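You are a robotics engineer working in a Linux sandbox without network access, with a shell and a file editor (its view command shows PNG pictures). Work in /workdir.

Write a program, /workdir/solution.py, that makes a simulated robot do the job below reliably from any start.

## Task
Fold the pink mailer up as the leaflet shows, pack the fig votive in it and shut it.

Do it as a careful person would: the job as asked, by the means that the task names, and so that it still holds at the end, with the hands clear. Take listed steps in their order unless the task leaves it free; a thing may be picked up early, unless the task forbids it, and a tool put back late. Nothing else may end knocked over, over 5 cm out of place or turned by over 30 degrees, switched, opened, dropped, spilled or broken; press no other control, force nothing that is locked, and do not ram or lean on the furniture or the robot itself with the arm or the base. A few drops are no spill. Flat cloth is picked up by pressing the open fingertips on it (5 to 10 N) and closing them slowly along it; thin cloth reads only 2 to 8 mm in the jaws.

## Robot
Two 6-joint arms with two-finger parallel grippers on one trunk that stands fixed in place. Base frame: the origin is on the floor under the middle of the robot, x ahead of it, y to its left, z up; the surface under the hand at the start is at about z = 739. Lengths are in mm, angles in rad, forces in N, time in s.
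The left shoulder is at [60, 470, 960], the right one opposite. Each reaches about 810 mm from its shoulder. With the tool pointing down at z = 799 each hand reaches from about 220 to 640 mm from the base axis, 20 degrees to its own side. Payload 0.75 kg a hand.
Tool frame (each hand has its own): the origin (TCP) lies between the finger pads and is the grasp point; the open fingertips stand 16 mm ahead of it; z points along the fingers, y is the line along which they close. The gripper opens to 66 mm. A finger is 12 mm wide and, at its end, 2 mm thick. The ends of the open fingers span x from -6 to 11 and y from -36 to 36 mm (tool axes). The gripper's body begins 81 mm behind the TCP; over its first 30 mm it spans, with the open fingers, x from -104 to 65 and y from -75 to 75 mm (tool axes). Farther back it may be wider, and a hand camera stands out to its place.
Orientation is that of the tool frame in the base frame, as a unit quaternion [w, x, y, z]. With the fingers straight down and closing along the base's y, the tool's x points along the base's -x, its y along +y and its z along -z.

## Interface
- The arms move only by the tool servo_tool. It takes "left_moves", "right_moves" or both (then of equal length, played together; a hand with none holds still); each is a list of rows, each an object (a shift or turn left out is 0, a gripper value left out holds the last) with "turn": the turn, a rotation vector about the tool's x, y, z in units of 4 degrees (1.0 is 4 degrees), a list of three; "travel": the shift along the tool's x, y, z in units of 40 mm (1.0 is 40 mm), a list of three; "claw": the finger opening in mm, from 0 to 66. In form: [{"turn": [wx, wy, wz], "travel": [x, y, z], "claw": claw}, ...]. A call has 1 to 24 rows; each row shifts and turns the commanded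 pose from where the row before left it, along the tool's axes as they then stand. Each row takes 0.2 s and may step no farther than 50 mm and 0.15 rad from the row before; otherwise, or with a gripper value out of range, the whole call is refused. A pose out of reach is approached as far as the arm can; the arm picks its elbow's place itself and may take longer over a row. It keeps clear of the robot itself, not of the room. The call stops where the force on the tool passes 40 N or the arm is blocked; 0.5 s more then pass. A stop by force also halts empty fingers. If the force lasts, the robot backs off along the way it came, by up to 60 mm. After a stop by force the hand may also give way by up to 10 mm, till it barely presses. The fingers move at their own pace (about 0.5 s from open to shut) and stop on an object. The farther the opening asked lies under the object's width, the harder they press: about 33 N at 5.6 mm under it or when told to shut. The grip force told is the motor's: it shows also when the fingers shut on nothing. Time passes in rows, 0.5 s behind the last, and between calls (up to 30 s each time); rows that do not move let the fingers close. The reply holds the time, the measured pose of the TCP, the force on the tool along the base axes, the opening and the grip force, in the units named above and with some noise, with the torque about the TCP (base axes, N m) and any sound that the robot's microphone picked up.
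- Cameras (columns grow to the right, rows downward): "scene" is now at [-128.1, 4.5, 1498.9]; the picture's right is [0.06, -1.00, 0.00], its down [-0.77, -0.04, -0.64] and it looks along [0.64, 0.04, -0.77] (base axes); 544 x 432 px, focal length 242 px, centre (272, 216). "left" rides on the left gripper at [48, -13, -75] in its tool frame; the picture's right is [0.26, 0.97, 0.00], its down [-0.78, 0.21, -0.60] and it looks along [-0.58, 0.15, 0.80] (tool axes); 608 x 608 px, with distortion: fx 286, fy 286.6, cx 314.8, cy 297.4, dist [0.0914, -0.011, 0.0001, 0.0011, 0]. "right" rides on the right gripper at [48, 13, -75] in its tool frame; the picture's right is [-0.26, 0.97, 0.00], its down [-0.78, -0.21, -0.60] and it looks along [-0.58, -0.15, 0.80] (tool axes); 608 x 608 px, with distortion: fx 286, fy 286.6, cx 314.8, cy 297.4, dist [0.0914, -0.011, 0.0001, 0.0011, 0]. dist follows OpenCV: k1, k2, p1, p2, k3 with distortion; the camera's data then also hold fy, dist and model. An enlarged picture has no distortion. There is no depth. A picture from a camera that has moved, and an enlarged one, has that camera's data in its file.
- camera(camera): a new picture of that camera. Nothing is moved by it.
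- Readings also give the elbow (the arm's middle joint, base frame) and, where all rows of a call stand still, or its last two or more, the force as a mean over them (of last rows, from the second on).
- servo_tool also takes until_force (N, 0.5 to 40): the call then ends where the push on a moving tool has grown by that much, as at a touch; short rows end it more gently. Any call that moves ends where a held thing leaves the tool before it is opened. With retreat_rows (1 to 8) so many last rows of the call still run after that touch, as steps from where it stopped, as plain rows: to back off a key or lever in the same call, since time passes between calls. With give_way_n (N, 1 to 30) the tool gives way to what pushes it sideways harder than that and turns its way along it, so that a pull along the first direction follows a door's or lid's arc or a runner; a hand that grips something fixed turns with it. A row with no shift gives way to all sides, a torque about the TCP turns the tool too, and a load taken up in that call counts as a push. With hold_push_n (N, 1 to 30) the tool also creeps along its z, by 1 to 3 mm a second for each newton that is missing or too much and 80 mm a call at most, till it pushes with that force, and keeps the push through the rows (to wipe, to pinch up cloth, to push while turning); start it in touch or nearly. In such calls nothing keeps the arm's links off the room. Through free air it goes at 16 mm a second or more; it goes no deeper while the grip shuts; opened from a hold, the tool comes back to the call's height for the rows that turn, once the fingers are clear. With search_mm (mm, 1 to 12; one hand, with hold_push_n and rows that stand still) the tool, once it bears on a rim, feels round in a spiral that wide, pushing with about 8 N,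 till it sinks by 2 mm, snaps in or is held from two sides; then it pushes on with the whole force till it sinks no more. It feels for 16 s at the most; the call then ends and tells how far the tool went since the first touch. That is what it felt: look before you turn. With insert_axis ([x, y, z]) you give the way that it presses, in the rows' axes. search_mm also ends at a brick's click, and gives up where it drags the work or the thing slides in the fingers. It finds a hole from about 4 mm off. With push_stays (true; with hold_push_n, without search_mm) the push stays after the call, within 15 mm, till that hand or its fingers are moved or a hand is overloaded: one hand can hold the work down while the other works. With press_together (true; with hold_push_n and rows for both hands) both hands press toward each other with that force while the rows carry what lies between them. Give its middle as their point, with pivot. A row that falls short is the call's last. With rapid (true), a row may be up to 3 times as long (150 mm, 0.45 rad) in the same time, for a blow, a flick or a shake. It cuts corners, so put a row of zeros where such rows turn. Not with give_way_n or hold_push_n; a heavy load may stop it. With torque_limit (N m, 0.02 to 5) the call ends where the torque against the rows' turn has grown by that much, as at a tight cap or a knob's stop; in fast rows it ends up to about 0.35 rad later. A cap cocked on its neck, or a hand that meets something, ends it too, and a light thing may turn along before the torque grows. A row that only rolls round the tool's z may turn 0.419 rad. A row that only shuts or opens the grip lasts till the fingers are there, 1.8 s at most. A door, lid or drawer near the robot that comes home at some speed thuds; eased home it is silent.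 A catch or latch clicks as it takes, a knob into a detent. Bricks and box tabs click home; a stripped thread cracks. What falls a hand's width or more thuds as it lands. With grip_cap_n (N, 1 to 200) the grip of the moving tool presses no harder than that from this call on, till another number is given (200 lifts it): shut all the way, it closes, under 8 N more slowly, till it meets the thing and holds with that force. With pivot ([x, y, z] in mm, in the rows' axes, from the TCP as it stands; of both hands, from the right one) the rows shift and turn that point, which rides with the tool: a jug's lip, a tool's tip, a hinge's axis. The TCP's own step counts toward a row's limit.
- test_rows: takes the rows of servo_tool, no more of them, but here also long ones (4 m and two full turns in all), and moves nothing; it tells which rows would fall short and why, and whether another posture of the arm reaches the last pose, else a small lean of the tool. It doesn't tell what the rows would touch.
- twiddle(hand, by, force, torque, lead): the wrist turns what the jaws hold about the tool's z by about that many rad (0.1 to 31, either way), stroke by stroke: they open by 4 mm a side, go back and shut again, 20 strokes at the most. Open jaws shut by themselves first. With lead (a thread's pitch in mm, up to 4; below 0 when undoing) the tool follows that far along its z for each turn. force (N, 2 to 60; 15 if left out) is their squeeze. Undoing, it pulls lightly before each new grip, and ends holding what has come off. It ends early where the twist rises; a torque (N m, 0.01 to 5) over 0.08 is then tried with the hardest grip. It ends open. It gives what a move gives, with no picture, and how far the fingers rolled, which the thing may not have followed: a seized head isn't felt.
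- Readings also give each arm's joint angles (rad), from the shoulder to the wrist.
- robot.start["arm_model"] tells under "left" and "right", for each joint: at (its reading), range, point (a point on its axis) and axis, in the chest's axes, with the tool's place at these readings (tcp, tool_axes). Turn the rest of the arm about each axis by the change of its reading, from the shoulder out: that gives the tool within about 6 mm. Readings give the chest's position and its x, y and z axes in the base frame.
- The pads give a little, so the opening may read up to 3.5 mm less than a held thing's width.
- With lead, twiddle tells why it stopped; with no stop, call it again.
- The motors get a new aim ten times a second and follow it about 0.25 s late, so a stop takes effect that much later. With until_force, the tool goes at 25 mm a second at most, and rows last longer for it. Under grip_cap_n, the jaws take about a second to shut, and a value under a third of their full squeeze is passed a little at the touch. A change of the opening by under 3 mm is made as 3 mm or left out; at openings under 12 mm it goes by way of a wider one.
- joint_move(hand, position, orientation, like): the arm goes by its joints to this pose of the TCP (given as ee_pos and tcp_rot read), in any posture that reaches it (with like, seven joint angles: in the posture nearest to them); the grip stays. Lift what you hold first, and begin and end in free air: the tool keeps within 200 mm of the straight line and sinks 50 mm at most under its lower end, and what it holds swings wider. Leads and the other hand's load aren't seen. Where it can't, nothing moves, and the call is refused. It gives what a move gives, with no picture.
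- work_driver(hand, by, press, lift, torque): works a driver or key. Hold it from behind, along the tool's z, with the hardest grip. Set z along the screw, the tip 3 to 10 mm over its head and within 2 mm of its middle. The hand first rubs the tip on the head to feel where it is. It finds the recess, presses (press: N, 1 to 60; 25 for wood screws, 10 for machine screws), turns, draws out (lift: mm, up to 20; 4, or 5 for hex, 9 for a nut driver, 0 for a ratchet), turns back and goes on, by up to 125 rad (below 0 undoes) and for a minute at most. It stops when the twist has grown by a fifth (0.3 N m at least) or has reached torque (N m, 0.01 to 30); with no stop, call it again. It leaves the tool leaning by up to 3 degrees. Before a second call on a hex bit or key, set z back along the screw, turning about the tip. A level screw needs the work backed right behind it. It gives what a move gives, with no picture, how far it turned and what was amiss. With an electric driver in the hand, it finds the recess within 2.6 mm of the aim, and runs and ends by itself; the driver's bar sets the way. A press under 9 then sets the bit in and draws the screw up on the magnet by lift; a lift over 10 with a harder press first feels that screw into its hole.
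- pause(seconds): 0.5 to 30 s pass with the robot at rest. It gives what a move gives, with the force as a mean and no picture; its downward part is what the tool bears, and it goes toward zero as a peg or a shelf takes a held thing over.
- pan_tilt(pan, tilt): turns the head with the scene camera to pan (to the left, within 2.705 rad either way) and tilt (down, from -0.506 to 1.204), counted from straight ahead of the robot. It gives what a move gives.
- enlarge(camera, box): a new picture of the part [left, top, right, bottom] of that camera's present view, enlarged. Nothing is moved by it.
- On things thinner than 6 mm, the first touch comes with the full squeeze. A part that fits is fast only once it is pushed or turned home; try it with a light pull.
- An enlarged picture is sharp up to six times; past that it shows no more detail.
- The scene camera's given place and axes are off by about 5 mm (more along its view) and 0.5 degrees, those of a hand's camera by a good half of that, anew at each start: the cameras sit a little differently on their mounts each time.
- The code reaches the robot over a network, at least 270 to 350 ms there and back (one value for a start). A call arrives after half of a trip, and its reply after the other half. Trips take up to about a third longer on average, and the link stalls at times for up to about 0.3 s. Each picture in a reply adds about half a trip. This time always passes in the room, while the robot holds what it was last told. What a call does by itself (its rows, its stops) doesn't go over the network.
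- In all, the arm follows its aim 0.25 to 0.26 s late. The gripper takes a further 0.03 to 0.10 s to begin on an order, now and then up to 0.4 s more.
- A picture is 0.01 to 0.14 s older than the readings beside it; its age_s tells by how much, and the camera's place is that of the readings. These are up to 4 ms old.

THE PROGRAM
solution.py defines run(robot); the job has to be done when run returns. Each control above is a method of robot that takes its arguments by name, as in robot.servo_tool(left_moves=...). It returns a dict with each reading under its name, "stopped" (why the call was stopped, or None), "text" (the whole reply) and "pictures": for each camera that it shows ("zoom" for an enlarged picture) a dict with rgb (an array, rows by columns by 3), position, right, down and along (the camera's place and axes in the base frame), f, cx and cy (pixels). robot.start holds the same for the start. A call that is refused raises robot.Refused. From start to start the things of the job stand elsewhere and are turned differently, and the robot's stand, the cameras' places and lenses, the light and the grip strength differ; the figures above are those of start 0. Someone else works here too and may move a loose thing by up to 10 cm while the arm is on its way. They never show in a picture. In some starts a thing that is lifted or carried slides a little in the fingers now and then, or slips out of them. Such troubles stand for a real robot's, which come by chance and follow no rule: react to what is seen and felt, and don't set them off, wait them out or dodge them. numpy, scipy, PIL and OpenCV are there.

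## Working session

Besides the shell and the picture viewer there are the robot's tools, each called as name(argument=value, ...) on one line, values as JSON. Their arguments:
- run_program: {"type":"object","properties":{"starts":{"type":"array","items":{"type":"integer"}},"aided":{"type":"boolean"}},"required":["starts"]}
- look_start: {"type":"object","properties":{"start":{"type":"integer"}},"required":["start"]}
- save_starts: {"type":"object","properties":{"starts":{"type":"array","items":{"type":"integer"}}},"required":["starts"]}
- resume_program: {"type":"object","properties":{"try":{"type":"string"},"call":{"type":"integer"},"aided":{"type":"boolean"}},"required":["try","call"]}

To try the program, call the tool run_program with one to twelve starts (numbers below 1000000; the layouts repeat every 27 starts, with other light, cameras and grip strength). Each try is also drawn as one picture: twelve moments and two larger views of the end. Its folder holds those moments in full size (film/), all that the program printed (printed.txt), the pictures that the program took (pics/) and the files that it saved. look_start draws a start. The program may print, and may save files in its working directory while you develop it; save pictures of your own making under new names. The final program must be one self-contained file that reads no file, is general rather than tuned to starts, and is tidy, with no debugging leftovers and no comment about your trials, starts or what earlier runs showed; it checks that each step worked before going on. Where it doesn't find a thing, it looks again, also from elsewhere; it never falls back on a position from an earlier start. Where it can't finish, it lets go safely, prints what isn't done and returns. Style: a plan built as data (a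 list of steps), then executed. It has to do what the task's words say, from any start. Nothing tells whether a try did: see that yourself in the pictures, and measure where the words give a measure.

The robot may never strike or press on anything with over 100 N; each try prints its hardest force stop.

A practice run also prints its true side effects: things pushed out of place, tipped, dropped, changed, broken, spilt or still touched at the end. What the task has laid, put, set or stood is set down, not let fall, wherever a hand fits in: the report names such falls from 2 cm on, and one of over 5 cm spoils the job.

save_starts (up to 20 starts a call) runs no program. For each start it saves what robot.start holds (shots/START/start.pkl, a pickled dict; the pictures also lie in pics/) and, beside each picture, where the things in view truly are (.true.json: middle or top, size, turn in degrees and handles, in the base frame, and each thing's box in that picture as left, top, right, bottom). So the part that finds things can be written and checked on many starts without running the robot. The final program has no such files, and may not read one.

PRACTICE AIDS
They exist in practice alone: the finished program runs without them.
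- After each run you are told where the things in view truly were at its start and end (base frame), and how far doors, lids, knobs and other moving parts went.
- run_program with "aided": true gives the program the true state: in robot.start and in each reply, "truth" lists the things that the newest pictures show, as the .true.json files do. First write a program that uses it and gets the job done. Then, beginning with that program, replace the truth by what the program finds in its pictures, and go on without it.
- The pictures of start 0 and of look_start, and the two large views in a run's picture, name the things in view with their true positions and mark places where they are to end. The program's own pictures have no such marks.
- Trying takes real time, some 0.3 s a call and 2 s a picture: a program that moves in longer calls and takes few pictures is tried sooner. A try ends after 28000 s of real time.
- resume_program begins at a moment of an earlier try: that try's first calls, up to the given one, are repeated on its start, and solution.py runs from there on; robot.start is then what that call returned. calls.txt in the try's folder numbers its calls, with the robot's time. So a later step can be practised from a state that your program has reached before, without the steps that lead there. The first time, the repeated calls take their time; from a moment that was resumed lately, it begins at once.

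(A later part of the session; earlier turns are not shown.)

```bash
cd /workdir; cat src/b_arm.py src/c_sight.py
```

```text
# ---------------------------------------------------------------- the arms

JOINTS = [0, 1, 3, 4, 5, 6]
STIFFNESS = np.array([43, 265, 227, 78, 37, 10.4])      # N m/rad
TIP = pose([3.7, 0, 16])                                # between the fingertips, in the tool's frame
STIR = np.array([1, 1, 1, 2, 2, 3]) * 1e-3              # the least step that is asked of a joint
# The robot keeps these balls round the hand (middle and radius) away from the trunk's upper front edge (x, z).
HULL = np.array([[0, 35, 10, 66], [0, -35, 10, 66], [6, 39, -41, 83], [6, -39, -41, 83], [9, -34, -93, 103]])
TRUNK_EDGE = np.array([121, 801])
# Where the tip is to be, the opening, and the force (at a point in the tip's frame) and couple that it is to exert.
Aim = namedtuple('Aim', 'pose claw force point couple', defaults=(None, NONE, NONE, NONE))


def tool_pose(reply, hand):
    w, x, y, z = reply[f'{hand}_tcp_rot']
    return pose(reply[f'{hand}_ee_pos'], Rotation.from_quat([x, y, z, w]).as_matrix())


def camera_pose(picture):
    axes = np.column_stack([picture[axis] for axis in ('right', 'down', 'along')])
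    return pose(picture['position'], spun(spin_of(axes)))


class Linkage:
    """The kinematics of one arm, from the robot's own arm model."""

    def __init__(self, start, hand):
        model = start['arm_model'][hand]
        chest = pose(start['chest position'], spun(spin_of(np.transpose(start['chest axes']))))
        self.at, self.range = np.array(model['at'])[JOINTS], np.array(model['range'])[JOINTS]
        self.axes = np.array([unit(chest[:3, :3] @ axis) for axis in np.array(model['axis'])[JOINTS]])
        self.points = moved(chest, np.array(model['point'])[JOINTS])
        self.tool = chest @ pose(model['tcp'], spun(spin_of(np.transpose(model['tool_axes']))))

    def chain(self, q):
        """The tool's pose, and each joint's axis and a point on it."""
        R, shift, axes, points = np.eye(3), NONE, [], []
        for angle, axis, point in zip(q - self.at, self.axes, self.points):
            axes.append(R @ axis)
            points.append(R @ point + shift)
            R = R @ spun(axis * angle)
            shift = points[-1] - R @ point
        return pose(shift, R) @ self.tool, np.array(axes), np.array(points)

    def forward(self, q):
        return self.chain(q)[0]

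    def inverse(self, T, q):
        """The joint angles near q that reach T, and what is left of the error."""
        for _ in range(40):
            tool, axes, points = self.chain(q)
            error = np.r_[T[:3, 3] - tool[:3, 3], 200 * spin_of(T[:3, :3] @ tool[:3, :3].T)]
            if norm(error) < 0.02:
                break
            J = np.hstack([np.cross(axes, tool[:3, 3] - points), 200 * axes]).T
            step = np.linalg.solve(J.T @ J + 25 * np.eye(6), J.T @ error)
            q = np.clip(q + step * min(1, 0.4 / abs(step).max()), *self.range.T)
        return q, norm(error)

    def weight(self, q):
        """The torque of gravity on each joint, from rough masses of the links."""
        tool, axes, points = self.chain(q)
        middles = np.vstack([(points[1:5] + points[2:6]) / 2, moved(tool, [-20, 0, -100])])
        loads = np.outer([0.8, 0.8, 0.4, 0.12, 0.6], -0.00981 * Z)
        return np.array([np.cross(middles - points[j], loads)[max(j - 1, 0):].sum(0) @ axes[j] for j in range(6)])


class Arm:
    """One arm: where its tip truly is, and the command that brings its soft, rubbing joints to an aim."""

    def __init__(self, start, hand):
        self.hand, self.links = hand, Linkage(start, hand)
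        self.offsets, self.stand = np.zeros(6), np.eye(4)
        self.mount = self.told_mount = inv(tool_pose(start, hand)) @ camera_pose(start['pictures'][hand])
        self.read(start)
        self.command = tool_pose(start, hand)
        self.slacken()
        self.first_weight = self.links.weight(self.q)
        # Each joint rests off its command by a constant, a share of its load and a lag behind its last motion.
        self.lag = np.array([[0, 0, 2.5], [0, 3, 21], [0, 0, 8], [0, 0, 3.5], [0, 0, 4], [0, 0, 4]]) * 1e-3
        doubt = np.array([[3, 0, 1], [8, 1, 3], [8, 1, 3], [5, 0, 1.5], [5, 3, 1.5], [5, 0, 1.5]]) * 1e-3
        self.lag_doubt = np.array([np.diag(row ** 2) for row in doubt])

    def slacken(self):
        """Aims at where the arm is."""
        self.wanted, self.asked, self.heading = self.q.copy(), self.q.copy(), np.zeros(6)
        self.aim = Aim(self.tip(), float(np.clip(self.gap, 0, 66)))

    def read(self, reply):
        """Takes the readings; the tool's pose is finer than the joint angles, so it refines them."""
        q = np.array(reply[f'{self.hand}_joint angles'])[JOINTS]
        tool, axes, points = self.links.chain(q)
        told = tool_pose(reply, self.hand)
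        J = np.hstack([np.cross(axes, tool[:3, 3] - points) / 0.2, axes / 0.0012]).T
        error = np.r_[(told - tool)[:3, 3] / 0.2, spin_of(told[:3, :3] @ tool[:3, :3].T) / 0.0012]
        self.q = q + np.linalg.solve(J.T @ J + np.eye(6) / 0.001 ** 2, J.T @ error)
        self.force = np.array(reply[f'{self.hand}_wrist_force'])
        self.gap, self.grip = reply[f'{self.hand}_finger_gap'], reply[f'{self.hand}_grasp_force']

    def tip(self, q=None):
        return self.stand @ self.links.forward((self.q if q is None else q) + self.offsets) @ TIP

    def camera(self, q=None):
        return self.tip(q) @ inv(TIP) @ self.mount

    def joints_for(self, T, near):
        q, error = self.links.inverse(inv(self.stand) @ T @ inv(TIP), near + self.offsets)
        return q - self.offsets if error < 1.5 else None

    def trunk_gap(self, q):
        balls = moved(self.links.forward(q), HULL[:, :3] * [1, -SIGN[self.hand], 1])
        return (np.hypot(*np.maximum(balls[:, ::2] - TRUNK_EDGE, 0).T) - HULL[:, 3]).min()

    def route(self, poses):
        """The best posture for following the poses: its margin to what hinders the arm, and its first joint angles."""
        best = -np.inf, None
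        for pitch, roll in [(1.2, 0), (1.2, -2), (1.2, 2), (-0.9, 0), (-0.9, -2), (-0.9, 2)]:
            qs = [np.array([0.8, 0.4, 1.4, 0, pitch, roll])]
            for T in poses:
                qs.append(self.joints_for(T, qs[-1]))
                if qs[-1] is None:
                    break
            else:
                qs = np.array(qs[1:])
                room = np.minimum(qs - self.links.range[:, 0], self.links.range[:, 1] - qs) * [1, 2.5, 1, 1, 1, 1]
                margin = min(room.min(), abs(qs[:, 4]).min(), min(map(self.trunk_gap, qs)) / 50, 0.55)
                margin -= 0.02 * (abs(np.diff(qs, axis=0)).sum() + norm(qs[0] - self.q)) + 0.1 * max(abs(qs[:, 3]).max() - 1.6, 0)
                best = max(best, (margin, qs[0]), key=lambda entry: entry[0])
        return best

    def lag_terms(self, q, heading):
        return np.column_stack([np.ones(6), self.links.weight(q) - self.first_weight, -heading])

    def lead(self, q, heading):
        return q - (self.lag_terms(q, heading) * self.lag).sum(1)

    def learn(self, before):
        """Refines the lag of the joints that have just moved in free air."""
        terms = self.lag_terms(self.q, self.heading)
        self.lag_doubt[:, 0, 0] += 0.0007 ** 2
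        for j in np.flatnonzero(((self.q - before) * self.heading > 0.002) & (abs(self.q - self.wanted) < 0.03)):
            doubt, h = self.lag_doubt[j], terms[j]
            gain = doubt @ h / (h @ doubt @ h + 0.003 ** 2)
            self.lag[j] += gain * (self.q[j] - self.asked[j] - h @ self.lag[j])
            self.lag_doubt[j] = doubt - np.outer(gain, h @ doubt)

    def give(self, q, aim):
        """How far the joints give under the aim's load; a rising shoulder is not let to take a firm push away."""
        tool, axes, points = self.links.chain(q + self.offsets)
        levers = np.cross(axes, moved(tool @ TIP, aim.point) - points) / 1000
        give = (levers @ aim.force + axes @ aim.couple) / STIFFNESS
        if aim.force[2] < -10 and give[1] * self.heading[1] < 0:
            give[1] -= 0.8 * self.lag[1, 2] * self.heading[1]
        return give

    def order(self, aim, q=None):
        """The command (pose and opening) for an aim."""
        q = self.joints_for(aim.pose, self.wanted) if q is None else q
        if q is None:
            raise Failed(f'the {self.hand} hand cannot reach its work')
        stirs = abs(q - self.wanted) > STIR
        self.heading[stirs], self.wanted[stirs] = np.sign(q - self.wanted)[stirs], q[stirs]
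        self.asked[stirs] = self.lead(q, self.heading)[stirs]
        self.aim = aim
        return self.links.forward(self.asked + self.give(q, aim)), aim.claw

    def nudge(self):
        """Changes the command so as to make up for what the joints have fallen short."""
        short = self.wanted - self.q
        off = abs(short) > 1.5 * STIR
        onward = off & (np.sign(short) == self.heading)
        self.asked[onward] += 1.1 * short[onward]
        self.asked[off & ~onward] = self.lead(self.wanted, np.sign(short))[off & ~onward]
        self.heading[off] = np.sign(short[off])
        return self.order(self.aim, self.wanted.copy())

    def row(self, goal, claw):
        distance, angle = apart(self.command, goal)
        goal = between(self.command, goal, min(1, 49 / max(distance, 1e-9), 0.147 / max(angle, 1e-9)))
        step, self.command = inv(self.command) @ goal, goal
        return {'travel': (step[:3, 3] / 40).tolist(), 'turn': (np.degrees(spin_of(step[:3, :3])) / 4).tolist(),
                'claw': float(claw)}


class Rig:
    """Both arms, moved together."""

    def __init__(self, robot):
        self.robot = robot
        self.arms = {hand: Arm(robot.start, hand) for hand in SIGN}
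        self.clicks = 0

    def take(self, reply):
        for arm in self.arms.values():
            arm.read(reply)
        self.clicks += str(reply.get('heard')).count('click')
        return reply

    def wait(self, seconds):
        for part in np.diff(span(0, seconds, 30)):
            self.take(self.robot.pause(seconds=float(part)))

    def send(self, orders, **options):
        """Plays a list of commands for each hand. A card that shifts in the jaws stops a call, but not the move."""
        stops = 0
        while any(orders.values()):
            rows = {f'{hand}_moves': [self.arms[hand].row(*order) for order in orders[hand][:24]] for hand in orders}
            reply = self.take(self.robot.servo_tool(**rows, **options))
            done = 24
            short = [float(mm) + 100 * float(rad) for mm, rad in re.findall(r'by ([\d.]+) mm and ([\d.]+) rad', reply['text'])]
            if reply['stopped']:
                stops += 1
                for hand in orders:
                    self.arms[hand].command = tool_pose(reply, hand)
                if stops > 4 or 'left the tool' not in reply['stopped']:
                    raise Failed(reply['stopped'])
                done = int(re.search(r'row (\d+)', reply['stopped'])[1]) - 1
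            elif 'out of reach' in reply['text'] and max(short, default=np.inf) > 8:
                for arm in map(self.arms.get, orders):
                    arm.command = arm.links.forward(arm.lead(arm.q, arm.heading))
                raise Failed('a hand fell short of its aim')
            orders = {hand: rest[done:] for hand, rest in orders.items()}

    def move(self, ways, step=20, bend=6, rest=1, **options):
        """Takes each hand through its aims, in rows of at most `step` mm and `bend` degrees."""
        orders = {hand: [] for hand in ways}
        for aims in zip(*ways.values()):
            legs, rows = [], 1
            for hand, new in zip(ways, aims):
                old = self.arms[hand].aim
                distance, angle = apart(old.pose, new.pose)
                rows = max(rows, distance / step, np.degrees(angle) / bend, norm(new.force - old.force) / 3)
                legs.append((hand, old, new._replace(claw=old.claw) if new.claw is None else new))
            for part in span(0, 1, 1 / rows)[1:]:
                for hand, old, new in legs:
                    rest_of_aim = [a + (b - a) * part for a, b in zip(old[1:], new[1:])]
                    orders[hand].append(self.arms[hand].order(Aim(between(old.pose, new.pose, part), *rest_of_aim)))
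        self.send({hand: rows + rows[-1:] * rest for hand, rows in orders.items()}, **options)

    def glide(self, hand, aims, within=None, **pace):
        """Moves a hand in free air; with `within`, it is then brought that near its aim."""
        arm = self.arms[hand]
        before = arm.q.copy()
        self.move({hand: aims}, **pace)
        arm.learn(before)
        for _ in range(3 if within else 0):
            if not within < apart(arm.aim.pose, arm.tip())[0] < 12:
                break
            before = arm.q.copy()
            self.send({hand: [arm.nudge()] * 2})
            arm.learn(before)

    def swing(self, hand, aim, then=()):
        """Takes a hand by its joints to an aim, in a posture from which it can go on through the aims `then`.

        Tells whether the robot found a way there."""
        arm = self.arms[hand]
        q = arm.route([aim.pose] + [later.pose for later in then])[1]
        if q is None:
            return False
        if aim.claw is not None and abs(aim.claw - arm.aim.claw) > 1:
            arm.aim = arm.aim._replace(claw=aim.claw)
            self.send({hand: [(arm.command, aim.claw)]})
        before, kept = arm.q.copy(), copy.deepcopy(vars(arm))
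        arm.command, _ = arm.order(aim._replace(claw=arm.aim.claw), q)
        x, y, z, w = Rotation.from_matrix(arm.command[:3, :3]).as_quat().tolist()
        try:
            reply = self.take(self.robot.joint_move(hand=hand, position=arm.command[:3, 3].tolist(),
                                                    orientation=[w, x, y, z], like=np.insert(q, 2, 0).tolist()))
        except self.robot.Refused:
            vars(arm).update(kept)
            return False
        if reply['stopped']:
            arm.command = tool_pose(reply, hand)
            raise Failed(reply['stopped'])
        arm.learn(before)
        return True
# ---------------------------------------------------------------- seeing the mailer

Slab = namedtuple('Slab', 'normals levels pink points tangents')
# Points on the visible edges: their panels, their places and directions in the flat blank, and the side that is pink.
Edges = namedtuple('Edges', 'panels points tangents sides')


def slab(name):
    """A panel as a solid: its bounding planes, which of them are printed pink, and points along its edges."""
    outline = PANELS[name].outline
    creases = [panel for other, panel in PANELS.items() if panel.parent and name in (other, panel.parent)]
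    normals, levels, pink, points, tangents = [Z, -Z], [CARD, 0], [True, True], [], []
    for a, b in zip(outline, np.roll(outline, -1, axis=0)):
        along = unit(b - a)
        normals.append(np.cross(along, Z))
        levels.append(a @ normals[-1])
        pink.append(any(norm(np.cross([a - crease.point, b - crease.point], crease.axis)) < 0.1 for crease in creases))
        for distance in np.arange(2, norm(b - a) - 1.5, 4):
            points += [a + distance * along + face * CARD / 2 * Z for face in (-1, 1)]
            tangents += [along, along]
    return Slab(*map(np.array, (normals, levels, pink, points, tangents)))


SLABS = {name: slab(name) for name in PANELS}


def cast(places, eye, targets):
    """For the rays from the eye through the targets: the part of the way at which they meet the card, and if it is pink."""
    nearest, pink = np.full(len(targets), np.inf), np.zeros(len(targets), bool)
    for name, T in places.items():
        normals = SLABS[name].normals @ T[:3, :3].T
        pace = (targets - eye) @ normals.T + 1e-9
        meets = (SLABS[name].levels + normals @ (T[:3, 3] - eye)) / pace
        entries = np.where(pace < 0, meets, 0)
        hit = entries.max(1) < np.minimum(np.where(pace > 0, meets, np.inf).min(1), nearest)
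        nearest[hit], pink[hit] = entries[hit].max(1), SLABS[name].pink[entries[hit].argmax(1)]
    return nearest, pink


def adjust(misses, x, doubt, scale):
    """A step of least squares that heeds no misses far over `scale`; x is known to be near zero within `doubt`."""
    miss = misses(x)
    J = np.column_stack([(misses(x + 0.01 * change) - miss) / 0.01 for change in np.diag(doubt)])
    step = np.zeros(len(x))
    for wider in (4, 3, 2, 1.5, 1, 1, 1):
        weighted = J.T / (1 + ((miss + J @ step) / (wider * scale)) ** 2) / (2 * scale) ** 2
        step = np.linalg.solve(weighted @ J + np.eye(len(x)), -weighted @ miss - x / doubt)
    return x + step * doubt


def shifted(x):
    """The pose of a shift and a rotation vector in degrees."""
    return pose(x[:3], spun(np.radians(x[3:6])))


class View:
    """A picture without distortion, and the pose of its camera."""

    def __init__(self, picture, correction=np.eye(4)):
        self.camera = correction @ camera_pose(picture)
        self.focal = np.array([picture['f'], picture.get('fy') or picture['f']])
        self.centre = np.array([picture['cx'], picture['cy']]) - 0.5
        rgb = np.float32(picture['rgb'])
        if picture.get('dist') is not None:
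            rgb = cv2.undistort(rgb, np.vstack([np.c_[np.diag(self.focal), self.centre], Z]), np.array(picture['dist']))
        self.rgb = cv2.GaussianBlur(rgb, (0, 0), 0.7)
        red, green, blue = self.rgb.transpose(2, 0, 1)
        tint = 0.7 * red + 0.3 * blue - green
        card = (tint > 0.2 * green) & (green > 0.45 * red) & (red > 90)
        light, full = (np.percentile(green[card], 75), np.median(tint[card])) if card.sum() > 300 else (150, 55)
        self.pink = np.clip(tint / full, 0, 1.1)
        dark = np.uint8((green < 0.45 * light) & (self.pink < 0.4))
        self.hidden = np.float32(cv2.dilate(cv2.morphologyEx(dark, cv2.MORPH_OPEN, np.ones((6, 6))), np.ones((7, 7))))

    def pixels(self, points, camera=None):
        seen = moved(inv(self.camera if camera is None else camera), points)
        return self.centre + self.focal * seen[..., :2] / np.maximum(seen[..., 2:], 1)

    def on_level(self, pixels, z):
        """The points at height z that the pixels show."""
        rays = np.insert((pixels - self.centre) / self.focal, 2, 1, axis=-1) @ self.camera[:3, :3].T
        return self.camera[:3, 3] + rays * (z - self.camera[2, 3]) / rays[..., 2:]

    def edges(self, box, angles):
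        """The edges at which the picture ought to go from pink to another colour."""
        places, eye = {name: box @ T for name, T in folded(angles).items()}, self.camera[:3, 3]
        every = Edges(np.array([name for name in PANELS for _ in SLABS[name].points]),
                      *[np.vstack([SLABS[name][part] for name in PANELS]) for part in (3, 4)], None)
        points = located(every.panels, every.points, places)
        aside = np.cross(points - eye, located(every.panels, every.points + every.tangents, places) - points)
        aside *= (1.2 * norm(points - eye, axis=1) / self.focal[0] / norm(aside, axis=1))[:, None]
        free = (1 - cast(places, eye, points)[0]) * norm(points - eye, axis=1) < 1
        sides = 1 * cast(places, eye, points + aside)[1] - cast(places, eye, points - aside)[1]
        kept = free & (sides != 0)
        toward_pink = (self.pixels(points + aside) - self.pixels(points))[kept] * sides[kept, None]
        return Edges(*[part[kept] for part in every[:3]], toward_pink / norm(toward_pink, axis=1)[:, None])

    def steps(self, pixels, sides, width=1.5):
        """How strongly the picture turns pink toward `sides` at the pixels; NaN where the robot hides them."""
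        pink, plain = (sample(self.pink, pixels + way * width * sides) for way in (1, -1))
        return np.where(sample(self.hidden, pixels) < 0.5, pink - plain, np.nan)


def located(panels, points, places):
    """Where points of the flat blank's panels are."""
    result = np.empty_like(points)
    for name in set(panels):
        result[panels == name] = moved(places[name], points[panels == name])
    return result


def sample(image, pixels):
    return map_coordinates(image, [pixels[..., 1], pixels[..., 0]], order=1, cval=np.nan)


def edge_places(edges, box, angles):
    return moved(box, located(edges.panels, edges.points, folded(angles)))


def match(view, box, angles, window):
    """The edges that ought to show, the pixels within `window` at which they show best, and how strongly they do."""
    edges = view.edges(box, angles)
    pixels, offsets = view.pixels(edge_places(edges, box, angles)), np.arange(-window, window + 0.1, 0.5)
    steps = view.steps(pixels[:, None] + offsets[:, None] * edges.sides[:, None], edges.sides[:, None])
    merit = np.nan_to_num(steps) * (1 - 0.4 * (offsets / window) ** 2)
    best, rows = merit[:, 1:-1].argmax(1) + 1, np.arange(len(pixels))
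    before, peak, after = (np.nan_to_num(steps[rows, best + k]) for k in (-1, 0, 1))
    offset = offsets[best] + np.clip(0.25 * (before - after) / np.minimum(before - 2 * peak + after, -1e-6), -0.5, 0.5)
    return edges, pixels + offset[:, None] * edges.sides, np.where(np.isnan(steps[:, len(offsets) // 2]), np.nan, peak)


def found_edges(view, box, angles, window):
    edges, pixels, steps = match(view, box, angles, window)
    return Edges(*[part[steps > 0.25] for part in edges]), pixels[steps > 0.25]


def evidence(steps):
    """What edges tell for a pose: each counts for it where it shows and against it where it does not."""
    return np.nansum(np.clip(steps, 0, 0.5) - 0.2, axis=-1)


def search_place(view, box, angles, reach, twist):
    """The box's place on the table, within `reach` mm and `twist` degrees, at which most of its edges show."""
    scale = view.focal[0] / norm(box[:3, 3] - view.camera[:3, 3])
    pace = max(reach / 14, 2 / scale)
    shifts = np.array([(x, y, 0) for x in span(-reach, reach, pace) for y in span(-reach, reach, pace)])
    blurred = copy.copy(view)
    blurred.pink, results = cv2.GaussianBlur(view.pink, (0, 0), 0.4 * pace * scale), []
    for yaw in span(-twist, twist, 0.4 * pace):
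        turned = box @ turn(Z, yaw)
        edges = view.edges(turned, angles)
        edges = Edges(*[part[::len(edges.panels) // 250 + 1] for part in edges])
        pixels = view.pixels(edge_places(edges, turned, angles) + shifts[:, None])
        merits = np.nansum(np.clip(blurred.steps(pixels, edges.sides, 0.7 * pace * scale), -0.3, 0.6), axis=1)
        results.append((merits.max() / len(edges.panels), pose(shifts[merits.argmax()]) @ turned))
    return max(results, key=lambda result: result[0])[1]


def search_crease(view, box, angles, panel):
    """The angle of a crease at which the edges show best; edges that fall on one spot of the picture count once."""
    def merit(angle):
        edges, pixels, steps = match(view, box, {**angles, panel: angle}, 2.5)
        return evidence(steps[np.unique(np.round(np.c_[pixels / 6, edges.sides]), axis=0, return_index=True)[1]])

    return max(span(91, -44, 2.5) if panel == 'lid' else span(0, 130, 2.5), key=merit)


def fit_mailer(view, box, angles, doubt, loose, windows=(8, 5, 3, 2)):
    """The pose and the angles that fit the edges best; `doubt` and `loose` tell how far off they may be."""
    def state(x):
        return box @ shifted(x), {**angles, **{name: angles[name] + change for name, change in zip(loose, x[6:])}}

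    x = np.zeros(6 + len(loose))
    for window in windows:
        edges, pixels = found_edges(view, *state(x), window)
        x = adjust(lambda x: ((view.pixels(edge_places(edges, *state(x))) - pixels) * edges.sides).sum(1),
                   x, np.r_[doubt, list(loose.values())], 0.3 + window / 8)
    return state(x)


def share_seen(view, box, angles):
    """How many edge points lie in sight, and the share of them that show."""
    steps = match(view, box, angles, 2)[2]
    count = np.isfinite(steps).sum()
    return count, (steps > 0.25).sum() / max(count, 1)
```

run_program(starts=[135,136,137,138,142,143], aided=false)

```text
start 135: the program ran to its end; ended at 1213 s after 481 calls; force stops 0; side effects: none; picture: runs/078_start135/film.png
truly, at the start (base frame, mm): pink mailer middle [392.0, 53.0, 742.0], turned -45.0 degrees; fig votive middle [608.0, -151.0, 768.0], turned 139.0 degrees; pink mailer inside top [395.0, 56.0, 744.0], turned -45.0 degrees; pink mailer left outer wall middle [309.0, 136.0, 742.0], turned to -0.0 degrees (shut 90.0, open 0.0); pink mailer left wall top middle [286.0, 160.0, 742.0], turned to -0.0 degrees (shut 90.0, open 0.0); pink mailer left back ear middle [375.0, 191.0, 743.0], turned to -0.0 degrees (shut 90.0, open 0.0); pink mailer left inner wall middle [263.0, 183.0, 742.0], turned to -0.0 degrees (shut 90.0, open 0.0); pink mailer left front ear middle [255.0, 71.0, 742.0], turned to 0.0 degrees (shut 90.0, open 0.0); pink mailer back wall middle [453.0, 114.0, 743.0], turned to 0.2 degrees (shut 90.0, open 0.0); pink mailer right front ear middle [410.0, -85.0, 742.0], turned to 0.0 degrees (shut 90.0, open 0.0); pink mailer front wall middle [332.0, -8.0, 742.0], turned to 0.0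 degrees (shut 90.0, open 0.0); grey silicone mat middle [482.0, 124.0, 741.0], turned -135.0 degrees; pink mailer left lid wing middle [444.0, 244.0, 743.0], turned to 0.0 degrees (shut 90.0, open 0.0); pink mailer lid middle [513.0, 174.0, 743.0], turned to 0.1 degrees (shut 90.0, open 0.0); pink mailer right outer wall middle [476.0, -30.0, 742.0], turned to -0.0 degrees (shut 90.0, open 0.0); pink mailer right wall top middle [499.0, -54.0, 742.0], turned to -0.0 degrees (shut 90.0, open 0.0)
truly, at the end (base frame, mm): pink mailer middle [366.0, 4.0, 742.0], turned -89.0 degrees; fig votive middle [374.0, 5.0, 761.0], turned 74.0 degrees; pink mailer inside top [370.0, 4.0, 744.0], turned -89.0 degrees; stencil wallet middle [531.0, 538.0, 904.0], turned -135.0 degrees; cling film box middle [432.0, 637.0, 930.0], turned -135.0 degrees; baking paper roll middle [476.0, 610.0, 886.0], turned -135.0 degrees; grey woven basket middle [497.0, 649.0, 858.0], turned -135.0 degrees; pink mailer left wall top middle [365.0, 89.0, 802.0], turned to 81.6 degrees (shut 90.0, open 0.0); rose votive middle [537.0, -204.0, 767.0], turned 126.0 degrees; pink mailer right wall top middle [367.0, -81.0, 802.0], turned to 81.5 degrees (shut 90.0, open 0.0); pink mailer left outer wall middle [365.0, 93.0, 772.0], turned to 89.6 degrees (shut 90.0, open 0.0); black brush case middle [579.0, 657.0, 892.0], turned -135.0 degrees; pink mailer left front ear middle [333.0, 89.0, 771.0], turned to 89.5 degrees (shut 90.0, open 0.0); pink mailer left inner wall middle [365.0, 86.0, 773.0], turned to 97.6 degrees (shut 90.0, open 0.0); pink mailer left back ear middle [396.0, 90.0, 770.0], turned to 89.5 degrees (shut 90.0, open 0.0); pink mailer left lid wing middle [365.0, 78.0, 778.0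], turned to 100.1 degrees (shut 90.0, open 0.0)
truly, parts that move: pink mailer left outer wall turns from 90 (shut) to 0 (open) degrees: -0 at the start, -0.1 to 90.4 on the way, 89.6 at the end; pink mailer left wall top turns from 90 (shut) to 0 (open) degrees: -0 at the start, -0 to 98.1 on the way, 81.6 at the end; pink mailer left back ear turns from 90 (shut) to 0 (open) degrees: -0 at the start, -21.4 to 153.6 on the way, 89.5 at the end; pink mailer left inner wall turns from 90 (shut) to 0 (open) degrees: -0 at the start, -0 to 108.8 on the way, 97.6 at the end; pink mailer left front ear turns from 90 (shut) to 0 (open) degrees: 0 at the start, -11 to 157.2 on the way, 89.5 at the end; pink mailer back wall turns from 90 (shut) to 0 (open) degrees: 0.2 at the start, -1.8 to 145.4 on the way, 91.2 at the end; pink mailer right front ear turns from 90 (shut) to 0 (open) degrees: 0 at the start, -11 to 152.5 on the way, 89.5 at the end; pink mailer front wall turns from 90 (shut) to 0 (open) degrees: 0 at the start, 0 to 141.7 on the way, 89.2 at the end
The mailer is folded, packed and shut.

start 136: the program ran to its end; ended at 1227 s after 506 calls; force stops 0; side effects: none; picture: runs/078_start136/film.png
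truly, at the start (base frame, mm): pink mailer middle [392.0, 124.0, 742.0], turned -45.0 degrees; fig votive middle [633.0, -73.0, 768.0], turned -36.0 degrees; pink mailer inside top [395.0, 127.0, 744.0], turned -45.0 degrees; pink mailer left back ear middle [375.0, 261.0, 743.0], turned to -0.0 degrees (shut 90.0, open 0.0); pink mailer left lid wing middle [444.0, 315.0, 743.0], turned to 0.0 degrees (shut 90.0, open 0.0); pink mailer left outer wall middle [309.0, 207.0, 742.0], turned to -0.0 degrees (shut 90.0, open 0.0); pink mailer left wall top middle [286.0, 230.0, 742.0], turned to -0.0 degrees (shut 90.0, open 0.0); pink mailer back wall middle [453.0, 185.0, 743.0], turned to 0.2 degrees (shut 90.0, open 0.0); pink mailer left inner wall middle [263.0, 253.0, 742.0], turned to -0.0 degrees (shut 90.0, open 0.0); pink mailer lid middle [513.0, 244.0, 743.0], turned to 0.1 degrees (shut 90.0, open 0.0); grey silicone mat middle [482.0, 195.0, 741.0], turned -135.0 degrees; pink mailer tuck flap middle [570.0, 301.0, 744.0], turned to -0.0 degrees (shut 90.0, open 0.0); pink mailer left front ear middle [255.0, 142.0, 742.0], turned to 0.0 degrees (shut 90.0, open 0.0); pink mailer right lid wing middle [583.0, 175.0, 743.0], turned to 0.0 degrees (shut 90.0, open 0.0); pink mailer right back ear middle [530.0, 106.0, 743.0], turned to -0.0 degrees (shut 90.0, open 0.0); pink mailer front wall middle [332.0, 63.0, 742.0], turned to 0.0 degrees (shut 90.0, open 0.0)
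truly, at the end (base frame, mm): pink mailer middle [371.0, 67.0, 742.0], turned -91.0 degrees; fig votive middle [382.0, 67.0, 761.0], turned -47.0 degrees; pink mailer inside top [375.0, 67.0, 744.0], turned -91.0 degrees; pink mailer left wall top middle [372.0, 153.0, 801.0], turned to 86.4 degrees (shut 90.0, open 0.0); stencil wallet middle [531.0, 609.0, 904.0], turned -134.0 degrees; pink mailer left outer wall middle [372.0, 156.0, 772.0], turned to 89.5 degrees (shut 90.0, open 0.0); pink mailer left front ear middle [340.0, 153.0, 771.0], turned to 89.5 degrees (shut 90.0, open 0.0); pink mailer left inner wall middle [372.0, 149.0, 773.0], turned to 92.9 degrees (shut 90.0, open 0.0); pink mailer left lid wing middle [372.0, 142.0, 777.0], turned to 96.0 degrees (shut 90.0, open 0.0); pink mailer left back ear middle [403.0, 152.0, 770.0], turned to 89.5 degrees (shut 90.0, open 0.0); cling film box middle [432.0, 707.0, 930.0], turned -134.0 degrees; baking paper roll middle [476.0, 681.0, 886.0], turned -134.0 degrees; grey silicone mat middle [482.0, 195.0, 741.0], turned -135.0 degrees; pink mailer lid middle [372.0, 67.0, 799.0], turned to 91.2 degrees (shut 90.0, open 0.0); pink mailer front wall middle [314.0, 68.0, 771.0], turned to 89.2 degrees (shut 90.0, open 0.0); pink mailer tuck flap middle [317.0, 68.0, 771.0], turned to 88.4 degrees (shut 90.0, open 0.0)
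truly, parts that move: pink mailer left back ear turns from 90 (shut) to 0 (open) degrees: -0 at the start, -23.5 to 153.2 on the way, 89.5 at the end; pink mailer left lid wing turns from 90 (shut) to 0 (open) degrees: 0 at the start, -0.4 to 164.7 on the way, 96 at the end; pink mailer left outer wall turns from 90 (shut) to 0 (open) degrees: -0 at the start, -0.2 to 90.4 on the way, 89.5 at the end; pink mailer left wall top turns from 90 (shut) to 0 (open) degrees: -0 at the start, -0 to 98.4 on the way, 86.4 at the end; pink mailer back wall turns from 90 (shut) to 0 (open) degrees: 0.2 at the start, -2 to 146.2 on the way, 91.2 at the end; pink mailer left inner wall turns from 90 (shut) to 0 (open) degrees: -0 at the start, -0 to 107.9 on the way, 92.9 at the end; pink mailer lid turns from 90 (shut) to 0 (open) degrees: 0.1 at the start, -55 to 91.2 on the way, 91.2 at the end; pink mailer tuck flap turns from 90 (shut) to 0 (open) degrees: -0 at the start, -0 to 131.7 on the way, 88.4 at the end
The mailer is folded, packed and shut.

start 137: the program ran to its end; ended at 1301 s after 531 calls; force stops 0; side effects: none; picture: runs/078_start137/film.png
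truly, at the start (base frame, mm): pink mailer middle [322.0, 124.0, 742.0], turned -45.0 degrees; fig votive middle [546.0, -90.0, 768.0], turned -23.0 degrees; pink mailer inside top [325.0, 127.0, 744.0], turned -45.0 degrees; pink mailer left lid wing middle [373.0, 315.0, 743.0], turned to 0.0 degrees (shut 90.0, open 0.0); pink mailer lid middle [442.0, 244.0, 743.0], turned to 0.1 degrees (shut 90.0, open 0.0); pink mailer left back ear middle [304.0, 261.0, 743.0], turned to -0.0 degrees (shut 90.0, open 0.0); pink mailer tuck flap middle [499.0, 301.0, 744.0], turned to -0.0 degrees (shut 90.0, open 0.0); grey silicone mat middle [411.0, 195.0, 741.0], turned -135.0 degrees; pink mailer back wall middle [383.0, 185.0, 743.0], turned to 0.2 degrees (shut 90.0, open 0.0); mailer leaflet middle [641.0, 344.0, 874.0], turned -45.0 degrees; pink mailer right front ear middle [340.0, -14.0, 742.0], turned to 0.0 degrees (shut 90.0, open 0.0); pink mailer right lid wing middle [513.0, 175.0, 743.0], turned to 0.0 degrees (shut 90.0, open 0.0); pink mailer left outer wall middle [238.0, 207.0, 742.0], turned to -0.0 degrees (shut 90.0, open 0.0); cedar votive middle [511.0, -168.0, 767.0], turned -43.0 degrees; pink mailer right back ear middle [459.0, 106.0, 743.0], turned to -0.0 degrees (shut 90.0, open 0.0); pink mailer right inner wall middle [451.0, -6.0, 742.0], turned to -0.0 degrees (shut 90.0, open 0.0)
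truly, at the end (base frame, mm): pink mailer middle [355.0, 17.0, 742.0], turned -90.0 degrees; fig votive middle [367.0, 17.0, 761.0], turned -104.0 degrees; pink mailer inside top [359.0, 17.0, 744.0], turned -90.0 degrees; stencil wallet middle [461.0, 609.0, 903.0], turned -134.0 degrees; baking paper roll middle [406.0, 681.0, 886.0], turned -134.0 degrees; cling film box middle [361.0, 708.0, 929.0], turned -134.0 degrees; grey silicone mat middle [411.0, 195.0, 741.0], turned -135.0 degrees; olive craft mat middle [539.0, 458.0, 740.0], turned -135.0 degrees; pink mailer left wall top middle [355.0, 102.0, 802.0], turned to 83.2 degrees (shut 90.0, open 0.0); mailer leaflet middle [644.0, 347.0, 874.0], turned -46.0 degrees; cedar votive middle [511.0, -168.0, 767.0], turned -43.0 degrees; pink mailer right wall top middle [356.0, -68.0, 802.0], turned to 80.6 degrees (shut 90.0, open 0.0); pink mailer left outer wall middle [355.0, 106.0, 772.0], turned to 89.6 degrees (shut 90.0, open 0.0); pink mailer left front ear middle [323.0, 102.0, 771.0], turned to 89.5 degrees (shut 90.0, open 0.0); pink mailer left inner wall middle [355.0, 99.0, 773.0], turned to 96.0 degrees (shut 90.0, open 0.0); pink mailer left back ear middle [386.0, 103.0, 770.0], turned to 89.5 degrees (shut 90.0, open 0.0)
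truly, parts that move: pink mailer left lid wing turns from 90 (shut) to 0 (open) degrees: 0 at the start, 0 to 168.2 on the way, 98.2 at the end; pink mailer lid turns from 90 (shut) to 0 (open) degrees: 0.1 at the start, -51.5 to 91.1 on the way, 91.1 at the end; pink mailer left back ear turns from 90 (shut) to 0 (open) degrees: -0 at the start, -18.4 to 154 on the way, 89.5 at the end; pink mailer tuck flap turns from 90 (shut) to 0 (open) degrees: -0 at the start, -0.2 to 131.5 on the way, 88.5 at the end; pink mailer back wall turns from 90 (shut) to 0 (open) degrees: 0.2 at the start, -1.7 to 144.3 on the way, 91.2 at the end; pink mailer right front ear turns from 90 (shut) to 0 (open) degrees: 0 at the start, -12.1 to 152.7 on the way, 89.5 at the end; pink mailer right lid wing turns from 90 (shut) to 0 (open) degrees: 0 at the start, -8.5 to 167.2 on the way, 97.7 at the end; pink mailer left outer wall turns from 90 (shut) to 0 (open) degrees: -0 at the start, -0.1 to 90.5 on the way, 89.6 at the end
The mailer is folded, packed and shut.

start 138: the program ran to its end; ended at 1199 s after 481 calls; force stops 0; side effects: none; picture: runs/078_start138/film.png
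truly, at the start (base frame, mm): pink mailer middle [392.0, 124.0, 742.0], turned -45.0 degrees; fig votive middle [584.0, -134.0, 767.0], turned 128.0 degrees; pink mailer inside top [395.0, 127.0, 744.0], turned -45.0 degrees; pink mailer left back ear middle [375.0, 261.0, 743.0], turned to -0.0 degrees (shut 90.0, open 0.0); pink mailer back wall middle [453.0, 185.0, 743.0], turned to 0.2 degrees (shut 90.0, open 0.0); pink mailer left lid wing middle [444.0, 315.0, 743.0], turned to 0.0 degrees (shut 90.0, open 0.0); grey silicone mat middle [482.0, 195.0, 741.0], turned -135.0 degrees; pink mailer lid middle [513.0, 244.0, 743.0], turned to 0.1 degrees (shut 90.0, open 0.0); pink mailer left outer wall middle [309.0, 207.0, 742.0], turned to -0.0 degrees (shut 90.0, open 0.0); pink mailer left wall top middle [286.0, 230.0, 742.0], turned to -0.0 degrees (shut 90.0, open 0.0); pink mailer tuck flap middle [570.0, 301.0, 744.0], turned to -0.0 degrees (shut 90.0, open 0.0); pink mailer right lid wing middle [583.0, 175.0, 743.0], turned to 0.0 degrees (shut 90.0, open 0.0); pink mailer left inner wall middle [263.0, 253.0, 742.0], turned to -0.0 degrees (shut 90.0, open 0.0); pink mailer right back ear middle [530.0, 106.0, 743.0], turned to -0.0 degrees (shut 90.0, open 0.0); pink mailer left front ear middle [255.0, 142.0, 742.0], turned to 0.0 degrees (shut 90.0, open 0.0); pink mailer front wall middle [332.0, 63.0, 742.0], turned to 0.0 degrees (shut 90.0, open 0.0)
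truly, at the end (base frame, mm): pink mailer middle [347.0, 98.0, 742.0], turned -87.0 degrees; fig votive middle [355.0, 97.0, 761.0], turned 88.0 degrees; pink mailer inside top [351.0, 99.0, 744.0], turned -87.0 degrees; pink mailer left wall top middle [343.0, 184.0, 801.0], turned to 86.3 degrees (shut 90.0, open 0.0); pink mailer left outer wall middle [343.0, 187.0, 772.0], turned to 89.5 degrees (shut 90.0, open 0.0); pink mailer left inner wall middle [343.0, 180.0, 773.0], turned to 93.0 degrees (shut 90.0, open 0.0); pink mailer left lid wing middle [344.0, 173.0, 777.0], turned to 96.5 degrees (shut 90.0, open 0.0); pink mailer left front ear middle [311.0, 182.0, 771.0], turned to 89.5 degrees (shut 90.0, open 0.0); pink mailer left back ear middle [374.0, 185.0, 770.0], turned to 89.5 degrees (shut 90.0, open 0.0); stencil wallet middle [531.0, 608.0, 904.0], turned -135.0 degrees; cling film box middle [432.0, 707.0, 930.0], turned -135.0 degrees; pink mailer lid middle [347.0, 98.0, 799.0], turned to 91.2 degrees (shut 90.0, open 0.0); baking paper roll middle [476.0, 681.0, 886.0], turned -135.0 degrees; grey silicone mat middle [482.0, 195.0, 741.0], turned -135.0 degrees; rose votive middle [505.0, -173.0, 767.0], turned 115.0 degrees; pink mailer front wall middle [290.0, 96.0, 771.0], turned to 89.2 degrees (shut 90.0, open 0.0)
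truly, parts that move: pink mailer left back ear turns from 90 (shut) to 0 (open) degrees: -0 at the start, -15.5 to 153.8 on the way, 89.5 at the end; pink mailer back wall turns from 90 (shut) to 0 (open) degrees: 0.2 at the start, -2.4 to 143.4 on the way, 91.2 at the end; pink mailer left lid wing turns from 90 (shut) to 0 (open) degrees: 0 at the start, -0.6 to 165.5 on the way, 96.5 at the end; pink mailer lid turns from 90 (shut) to 0 (open) degrees: 0.1 at the start, -50.7 to 91.2 on the way, 91.2 at the end; pink mailer left outer wall turns from 90 (shut) to 0 (open) degrees: -0 at the start, -0 to 90.5 on the way, 89.5 at the end; pink mailer left wall top turns from 90 (shut) to 0 (open) degrees: -0 at the start, -0 to 98.3 on the way, 86.3 at the end; pink mailer tuck flap turns from 90 (shut) to 0 (open) degrees: -0 at the start, -1.5 to 132.6 on the way, 88.3 at the end; pink mailer right lid wing turns from 90 (shut) to 0 (open) degrees: 0 at the start, -0.4 to 165.9 on the way, 97 at the end
The mailer is folded, packed and shut.

start 142: the program ran to its end; ended at 1225 s after 507 calls; force stops 0; side effects: none; picture: runs/078_start142/film.png
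truly, at the start (base frame, mm): pink mailer middle [357.0, 159.0, 742.0], turned -45.0 degrees; fig votive middle [577.0, -18.0, 768.0], turned -37.0 degrees; pink mailer inside top [360.0, 162.0, 744.0], turned -45.0 degrees; pink mailer right front ear middle [375.0, 22.0, 742.0], turned to 0.0 degrees (shut 90.0, open 0.0); cedar votive middle [524.0, -86.0, 767.0], turned -57.0 degrees; pink mailer left back ear middle [339.0, 297.0, 743.0], turned to -0.0 degrees (shut 90.0, open 0.0); pink mailer left lid wing middle [408.0, 350.0, 743.0], turned to 0.0 degrees (shut 90.0, open 0.0); pink mailer right wall top middle [464.0, 52.0, 742.0], turned to -0.0 degrees (shut 90.0, open 0.0); pink mailer right inner wall middle [487.0, 30.0, 742.0], turned to -0.0 degrees (shut 90.0, open 0.0); pink mailer right outer wall middle [441.0, 76.0, 742.0], turned to -0.0 degrees (shut 90.0, open 0.0); pink mailer left outer wall middle [274.0, 243.0, 742.0], turned to -0.0 degrees (shut 90.0, open 0.0); pink mailer left wall top middle [250.0, 266.0, 742.0], turned to -0.0 degrees (shut 90.0, open 0.0); pink mailer front wall middle [296.0, 99.0, 742.0], turned to 0.0 degrees (shut 90.0, open 0.0); pink mailer left inner wall middle [228.0, 289.0, 742.0], turned to -0.0 degrees (shut 90.0, open 0.0); pink mailer back wall middle [418.0, 220.0, 743.0], turned to 0.2 degrees (shut 90.0, open 0.0); grey silicone mat middle [446.0, 231.0, 741.0], turned -135.0 degrees
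truly, at the end (base frame, mm): pink mailer middle [382.0, 63.0, 742.0], turned -92.0 degrees; fig votive middle [390.0, 62.0, 761.0], turned -54.0 degrees; pink mailer inside top [386.0, 63.0, 744.0], turned -92.0 degrees; pink mailer left wall top middle [384.0, 148.0, 802.0], turned to 84.6 degrees (shut 90.0, open 0.0); stencil wallet middle [496.0, 644.0, 904.0], turned -134.0 degrees; grey silicone mat middle [446.0, 230.0, 741.0], turned -135.0 degrees; pink mailer left outer wall middle [384.0, 151.0, 772.0], turned to 89.5 degrees (shut 90.0, open 0.0); pink mailer left front ear middle [352.0, 149.0, 771.0], turned to 89.5 degrees (shut 90.0, open 0.0); pink mailer left inner wall middle [384.0, 144.0, 773.0], turned to 94.7 degrees (shut 90.0, open 0.0); pink mailer left lid wing middle [384.0, 136.0, 778.0], turned to 99.1 degrees (shut 90.0, open 0.0); pink mailer left back ear middle [415.0, 147.0, 770.0], turned to 89.5 degrees (shut 90.0, open 0.0); baking paper roll middle [441.0, 717.0, 886.0], turned -134.0 degrees; cling film box middle [397.0, 743.0, 929.0], turned -134.0 degrees; mailer leaflet middle [676.0, 379.0, 874.0], turned -45.0 degrees; olive craft mat middle [575.0, 493.0, 740.0], turned -135.0 degrees; pink mailer lid middle [382.0, 63.0, 799.0], turned to 90.8 degrees (shut 90.0, open 0.0)
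truly, parts that move: pink mailer right front ear turns from 90 (shut) to 0 (open) degrees: 0 at the start, -11.2 to 150.2 on the way, 89.5 at the end; pink mailer left back ear turns from 90 (shut) to 0 (open) degrees: -0 at the start, -13 to 153.2 on the way, 89.5 at the end; pink mailer left lid wing turns from 90 (shut) to 0 (open) degrees: 0 at the start, 0 to 169.7 on the way, 99.1 at the end; pink mailer right wall top turns from 90 (shut) to 0 (open) degrees: -0 at the start, -0 to 99.1 on the way, 80.9 at the end; pink mailer right inner wall turns from 90 (shut) to 0 (open) degrees: -0 at the start, -0 to 110 on the way, 98.3 at the end; pink mailer right outer wall turns from 90 (shut) to 0 (open) degrees: -0 at the start, -0 to 90.4 on the way, 89.6 at the end; pink mailer left outer wall turns from 90 (shut) to 0 (open) degrees: -0 at the start, -0 to 90.4 on the way, 89.5 at the end; pink mailer left wall top turns from 90 (shut) to 0 (open) degrees: -0 at the start, -0 to 98.7 on the way, 84.6 at the end
The mailer is folded, packed and shut.

start 143: the program ran to its end; ended at 1213 s after 490 calls; force stops 0; side effects: none; picture: runs/078_start143/film.png
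truly, at the start (base frame, mm): pink mailer middle [428.0, 88.0, 742.0], turned -45.0 degrees; fig votive middle [648.0, -89.0, 768.0], turned -37.0 degrees; pink mailer inside top [431.0, 91.0, 744.0], turned -45.0 degrees; pink mailer left outer wall middle [344.0, 172.0, 742.0], turned to -0.0 degrees (shut 90.0, open 0.0); pink mailer left wall top middle [321.0, 195.0, 742.0], turned to -0.0 degrees (shut 90.0, open 0.0); pink mailer left inner wall middle [298.0, 218.0, 742.0], turned to -0.0 degrees (shut 90.0, open 0.0); pink mailer left front ear middle [290.0, 106.0, 742.0], turned to 0.0 degrees (shut 90.0, open 0.0); pink mailer right front ear middle [446.0, -49.0, 742.0], turned to 0.0 degrees (shut 90.0, open 0.0); pink mailer left back ear middle [410.0, 226.0, 743.0], turned to -0.0 degrees (shut 90.0, open 0.0); pink mailer front wall middle [367.0, 28.0, 742.0], turned to 0.0 degrees (shut 90.0, open 0.0); pink mailer back wall middle [489.0, 149.0, 743.0], turned to 0.2 degrees (shut 90.0, open 0.0); pink mailer right outer wall middle [511.0, 5.0, 742.0], turned to -0.0 degrees (shut 90.0, open 0.0); pink mailer left lid wing middle [479.0, 279.0, 743.0], turned to 0.0 degrees (shut 90.0, open 0.0); pink mailer right wall top middle [534.0, -18.0, 742.0], turned to -0.0 degrees (shut 90.0, open 0.0); grey silicone mat middle [517.0, 160.0, 741.0], turned -135.0 degrees; cedar votive middle [595.0, -156.0, 767.0], turned -57.0 degrees
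truly, at the end (base frame, mm): pink mailer middle [349.0, 90.0, 742.0], turned -89.0 degrees; fig votive middle [358.0, 91.0, 761.0], turned -57.0 degrees; pink mailer inside top [353.0, 90.0, 744.0], turned -89.0 degrees; pink mailer left wall top middle [347.0, 175.0, 801.0], turned to 86.5 degrees (shut 90.0, open 0.0); stencil wallet middle [566.0, 573.0, 904.0], turned -135.0 degrees; pink mailer left outer wall middle [347.0, 179.0, 772.0], turned to 89.5 degrees (shut 90.0, open 0.0); cling film box middle [467.0, 672.0, 930.0], turned -135.0 degrees; pink mailer left inner wall middle [347.0, 171.0, 773.0], turned to 92.8 degrees (shut 90.0, open 0.0); pink mailer left front ear middle [315.0, 174.0, 771.0], turned to 89.5 degrees (shut 90.0, open 0.0); pink mailer left lid wing middle [348.0, 164.0, 778.0], turned to 99.0 degrees (shut 90.0, open 0.0); pink mailer left back ear middle [378.0, 176.0, 770.0], turned to 89.5 degrees (shut 90.0, open 0.0); baking paper roll middle [512.0, 646.0, 886.0], turned -135.0 degrees; pink mailer lid middle [349.0, 90.0, 799.0], turned to 91.1 degrees (shut 90.0, open 0.0); pink mailer tuck flap middle [295.0, 89.0, 771.0], turned to 88.5 degrees (shut 90.0, open 0.0); pink mailer front wall middle [292.0, 89.0, 771.0], turned to 89.2 degrees (shut 90.0, open 0.0); pink mailer back wall middle [405.0, 91.0, 772.0], turned to 91.2 degrees (shut 90.0, open 0.0)
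truly, parts that move: pink mailer left outer wall turns from 90 (shut) to 0 (open) degrees: -0 at the start, -0.2 to 90.5 on the way, 89.5 at the end; pink mailer left wall top turns from 90 (shut) to 0 (open) degrees: -0 at the start, -0 to 98.9 on the way, 86.5 at the end; pink mailer left inner wall turns from 90 (shut) to 0 (open) degrees: -0 at the start, -0 to 109.2 on the way, 92.8 at the end; pink mailer left front ear turns from 90 (shut) to 0 (open) degrees: 0 at the start, -11.6 to 157.7 on the way, 89.5 at the end; pink mailer right front ear turns from 90 (shut) to 0 (open) degrees: 0 at the start, -11.6 to 152.3 on the way, 89.5 at the end; pink mailer left back ear turns from 90 (shut) to 0 (open) degrees: -0 at the start, -18.6 to 153.4 on the way, 89.5 at the end; pink mailer front wall turns from 90 (shut) to 0 (open) degrees: 0 at the start, 0 to 142 on the way, 89.2 at the end; pink mailer back wall turns from 90 (shut) to 0 (open) degrees: 0.2 at the start, -2.2 to 144.4 on the way, 91.2 at the end
The mailer is folded, packed and shut.
```

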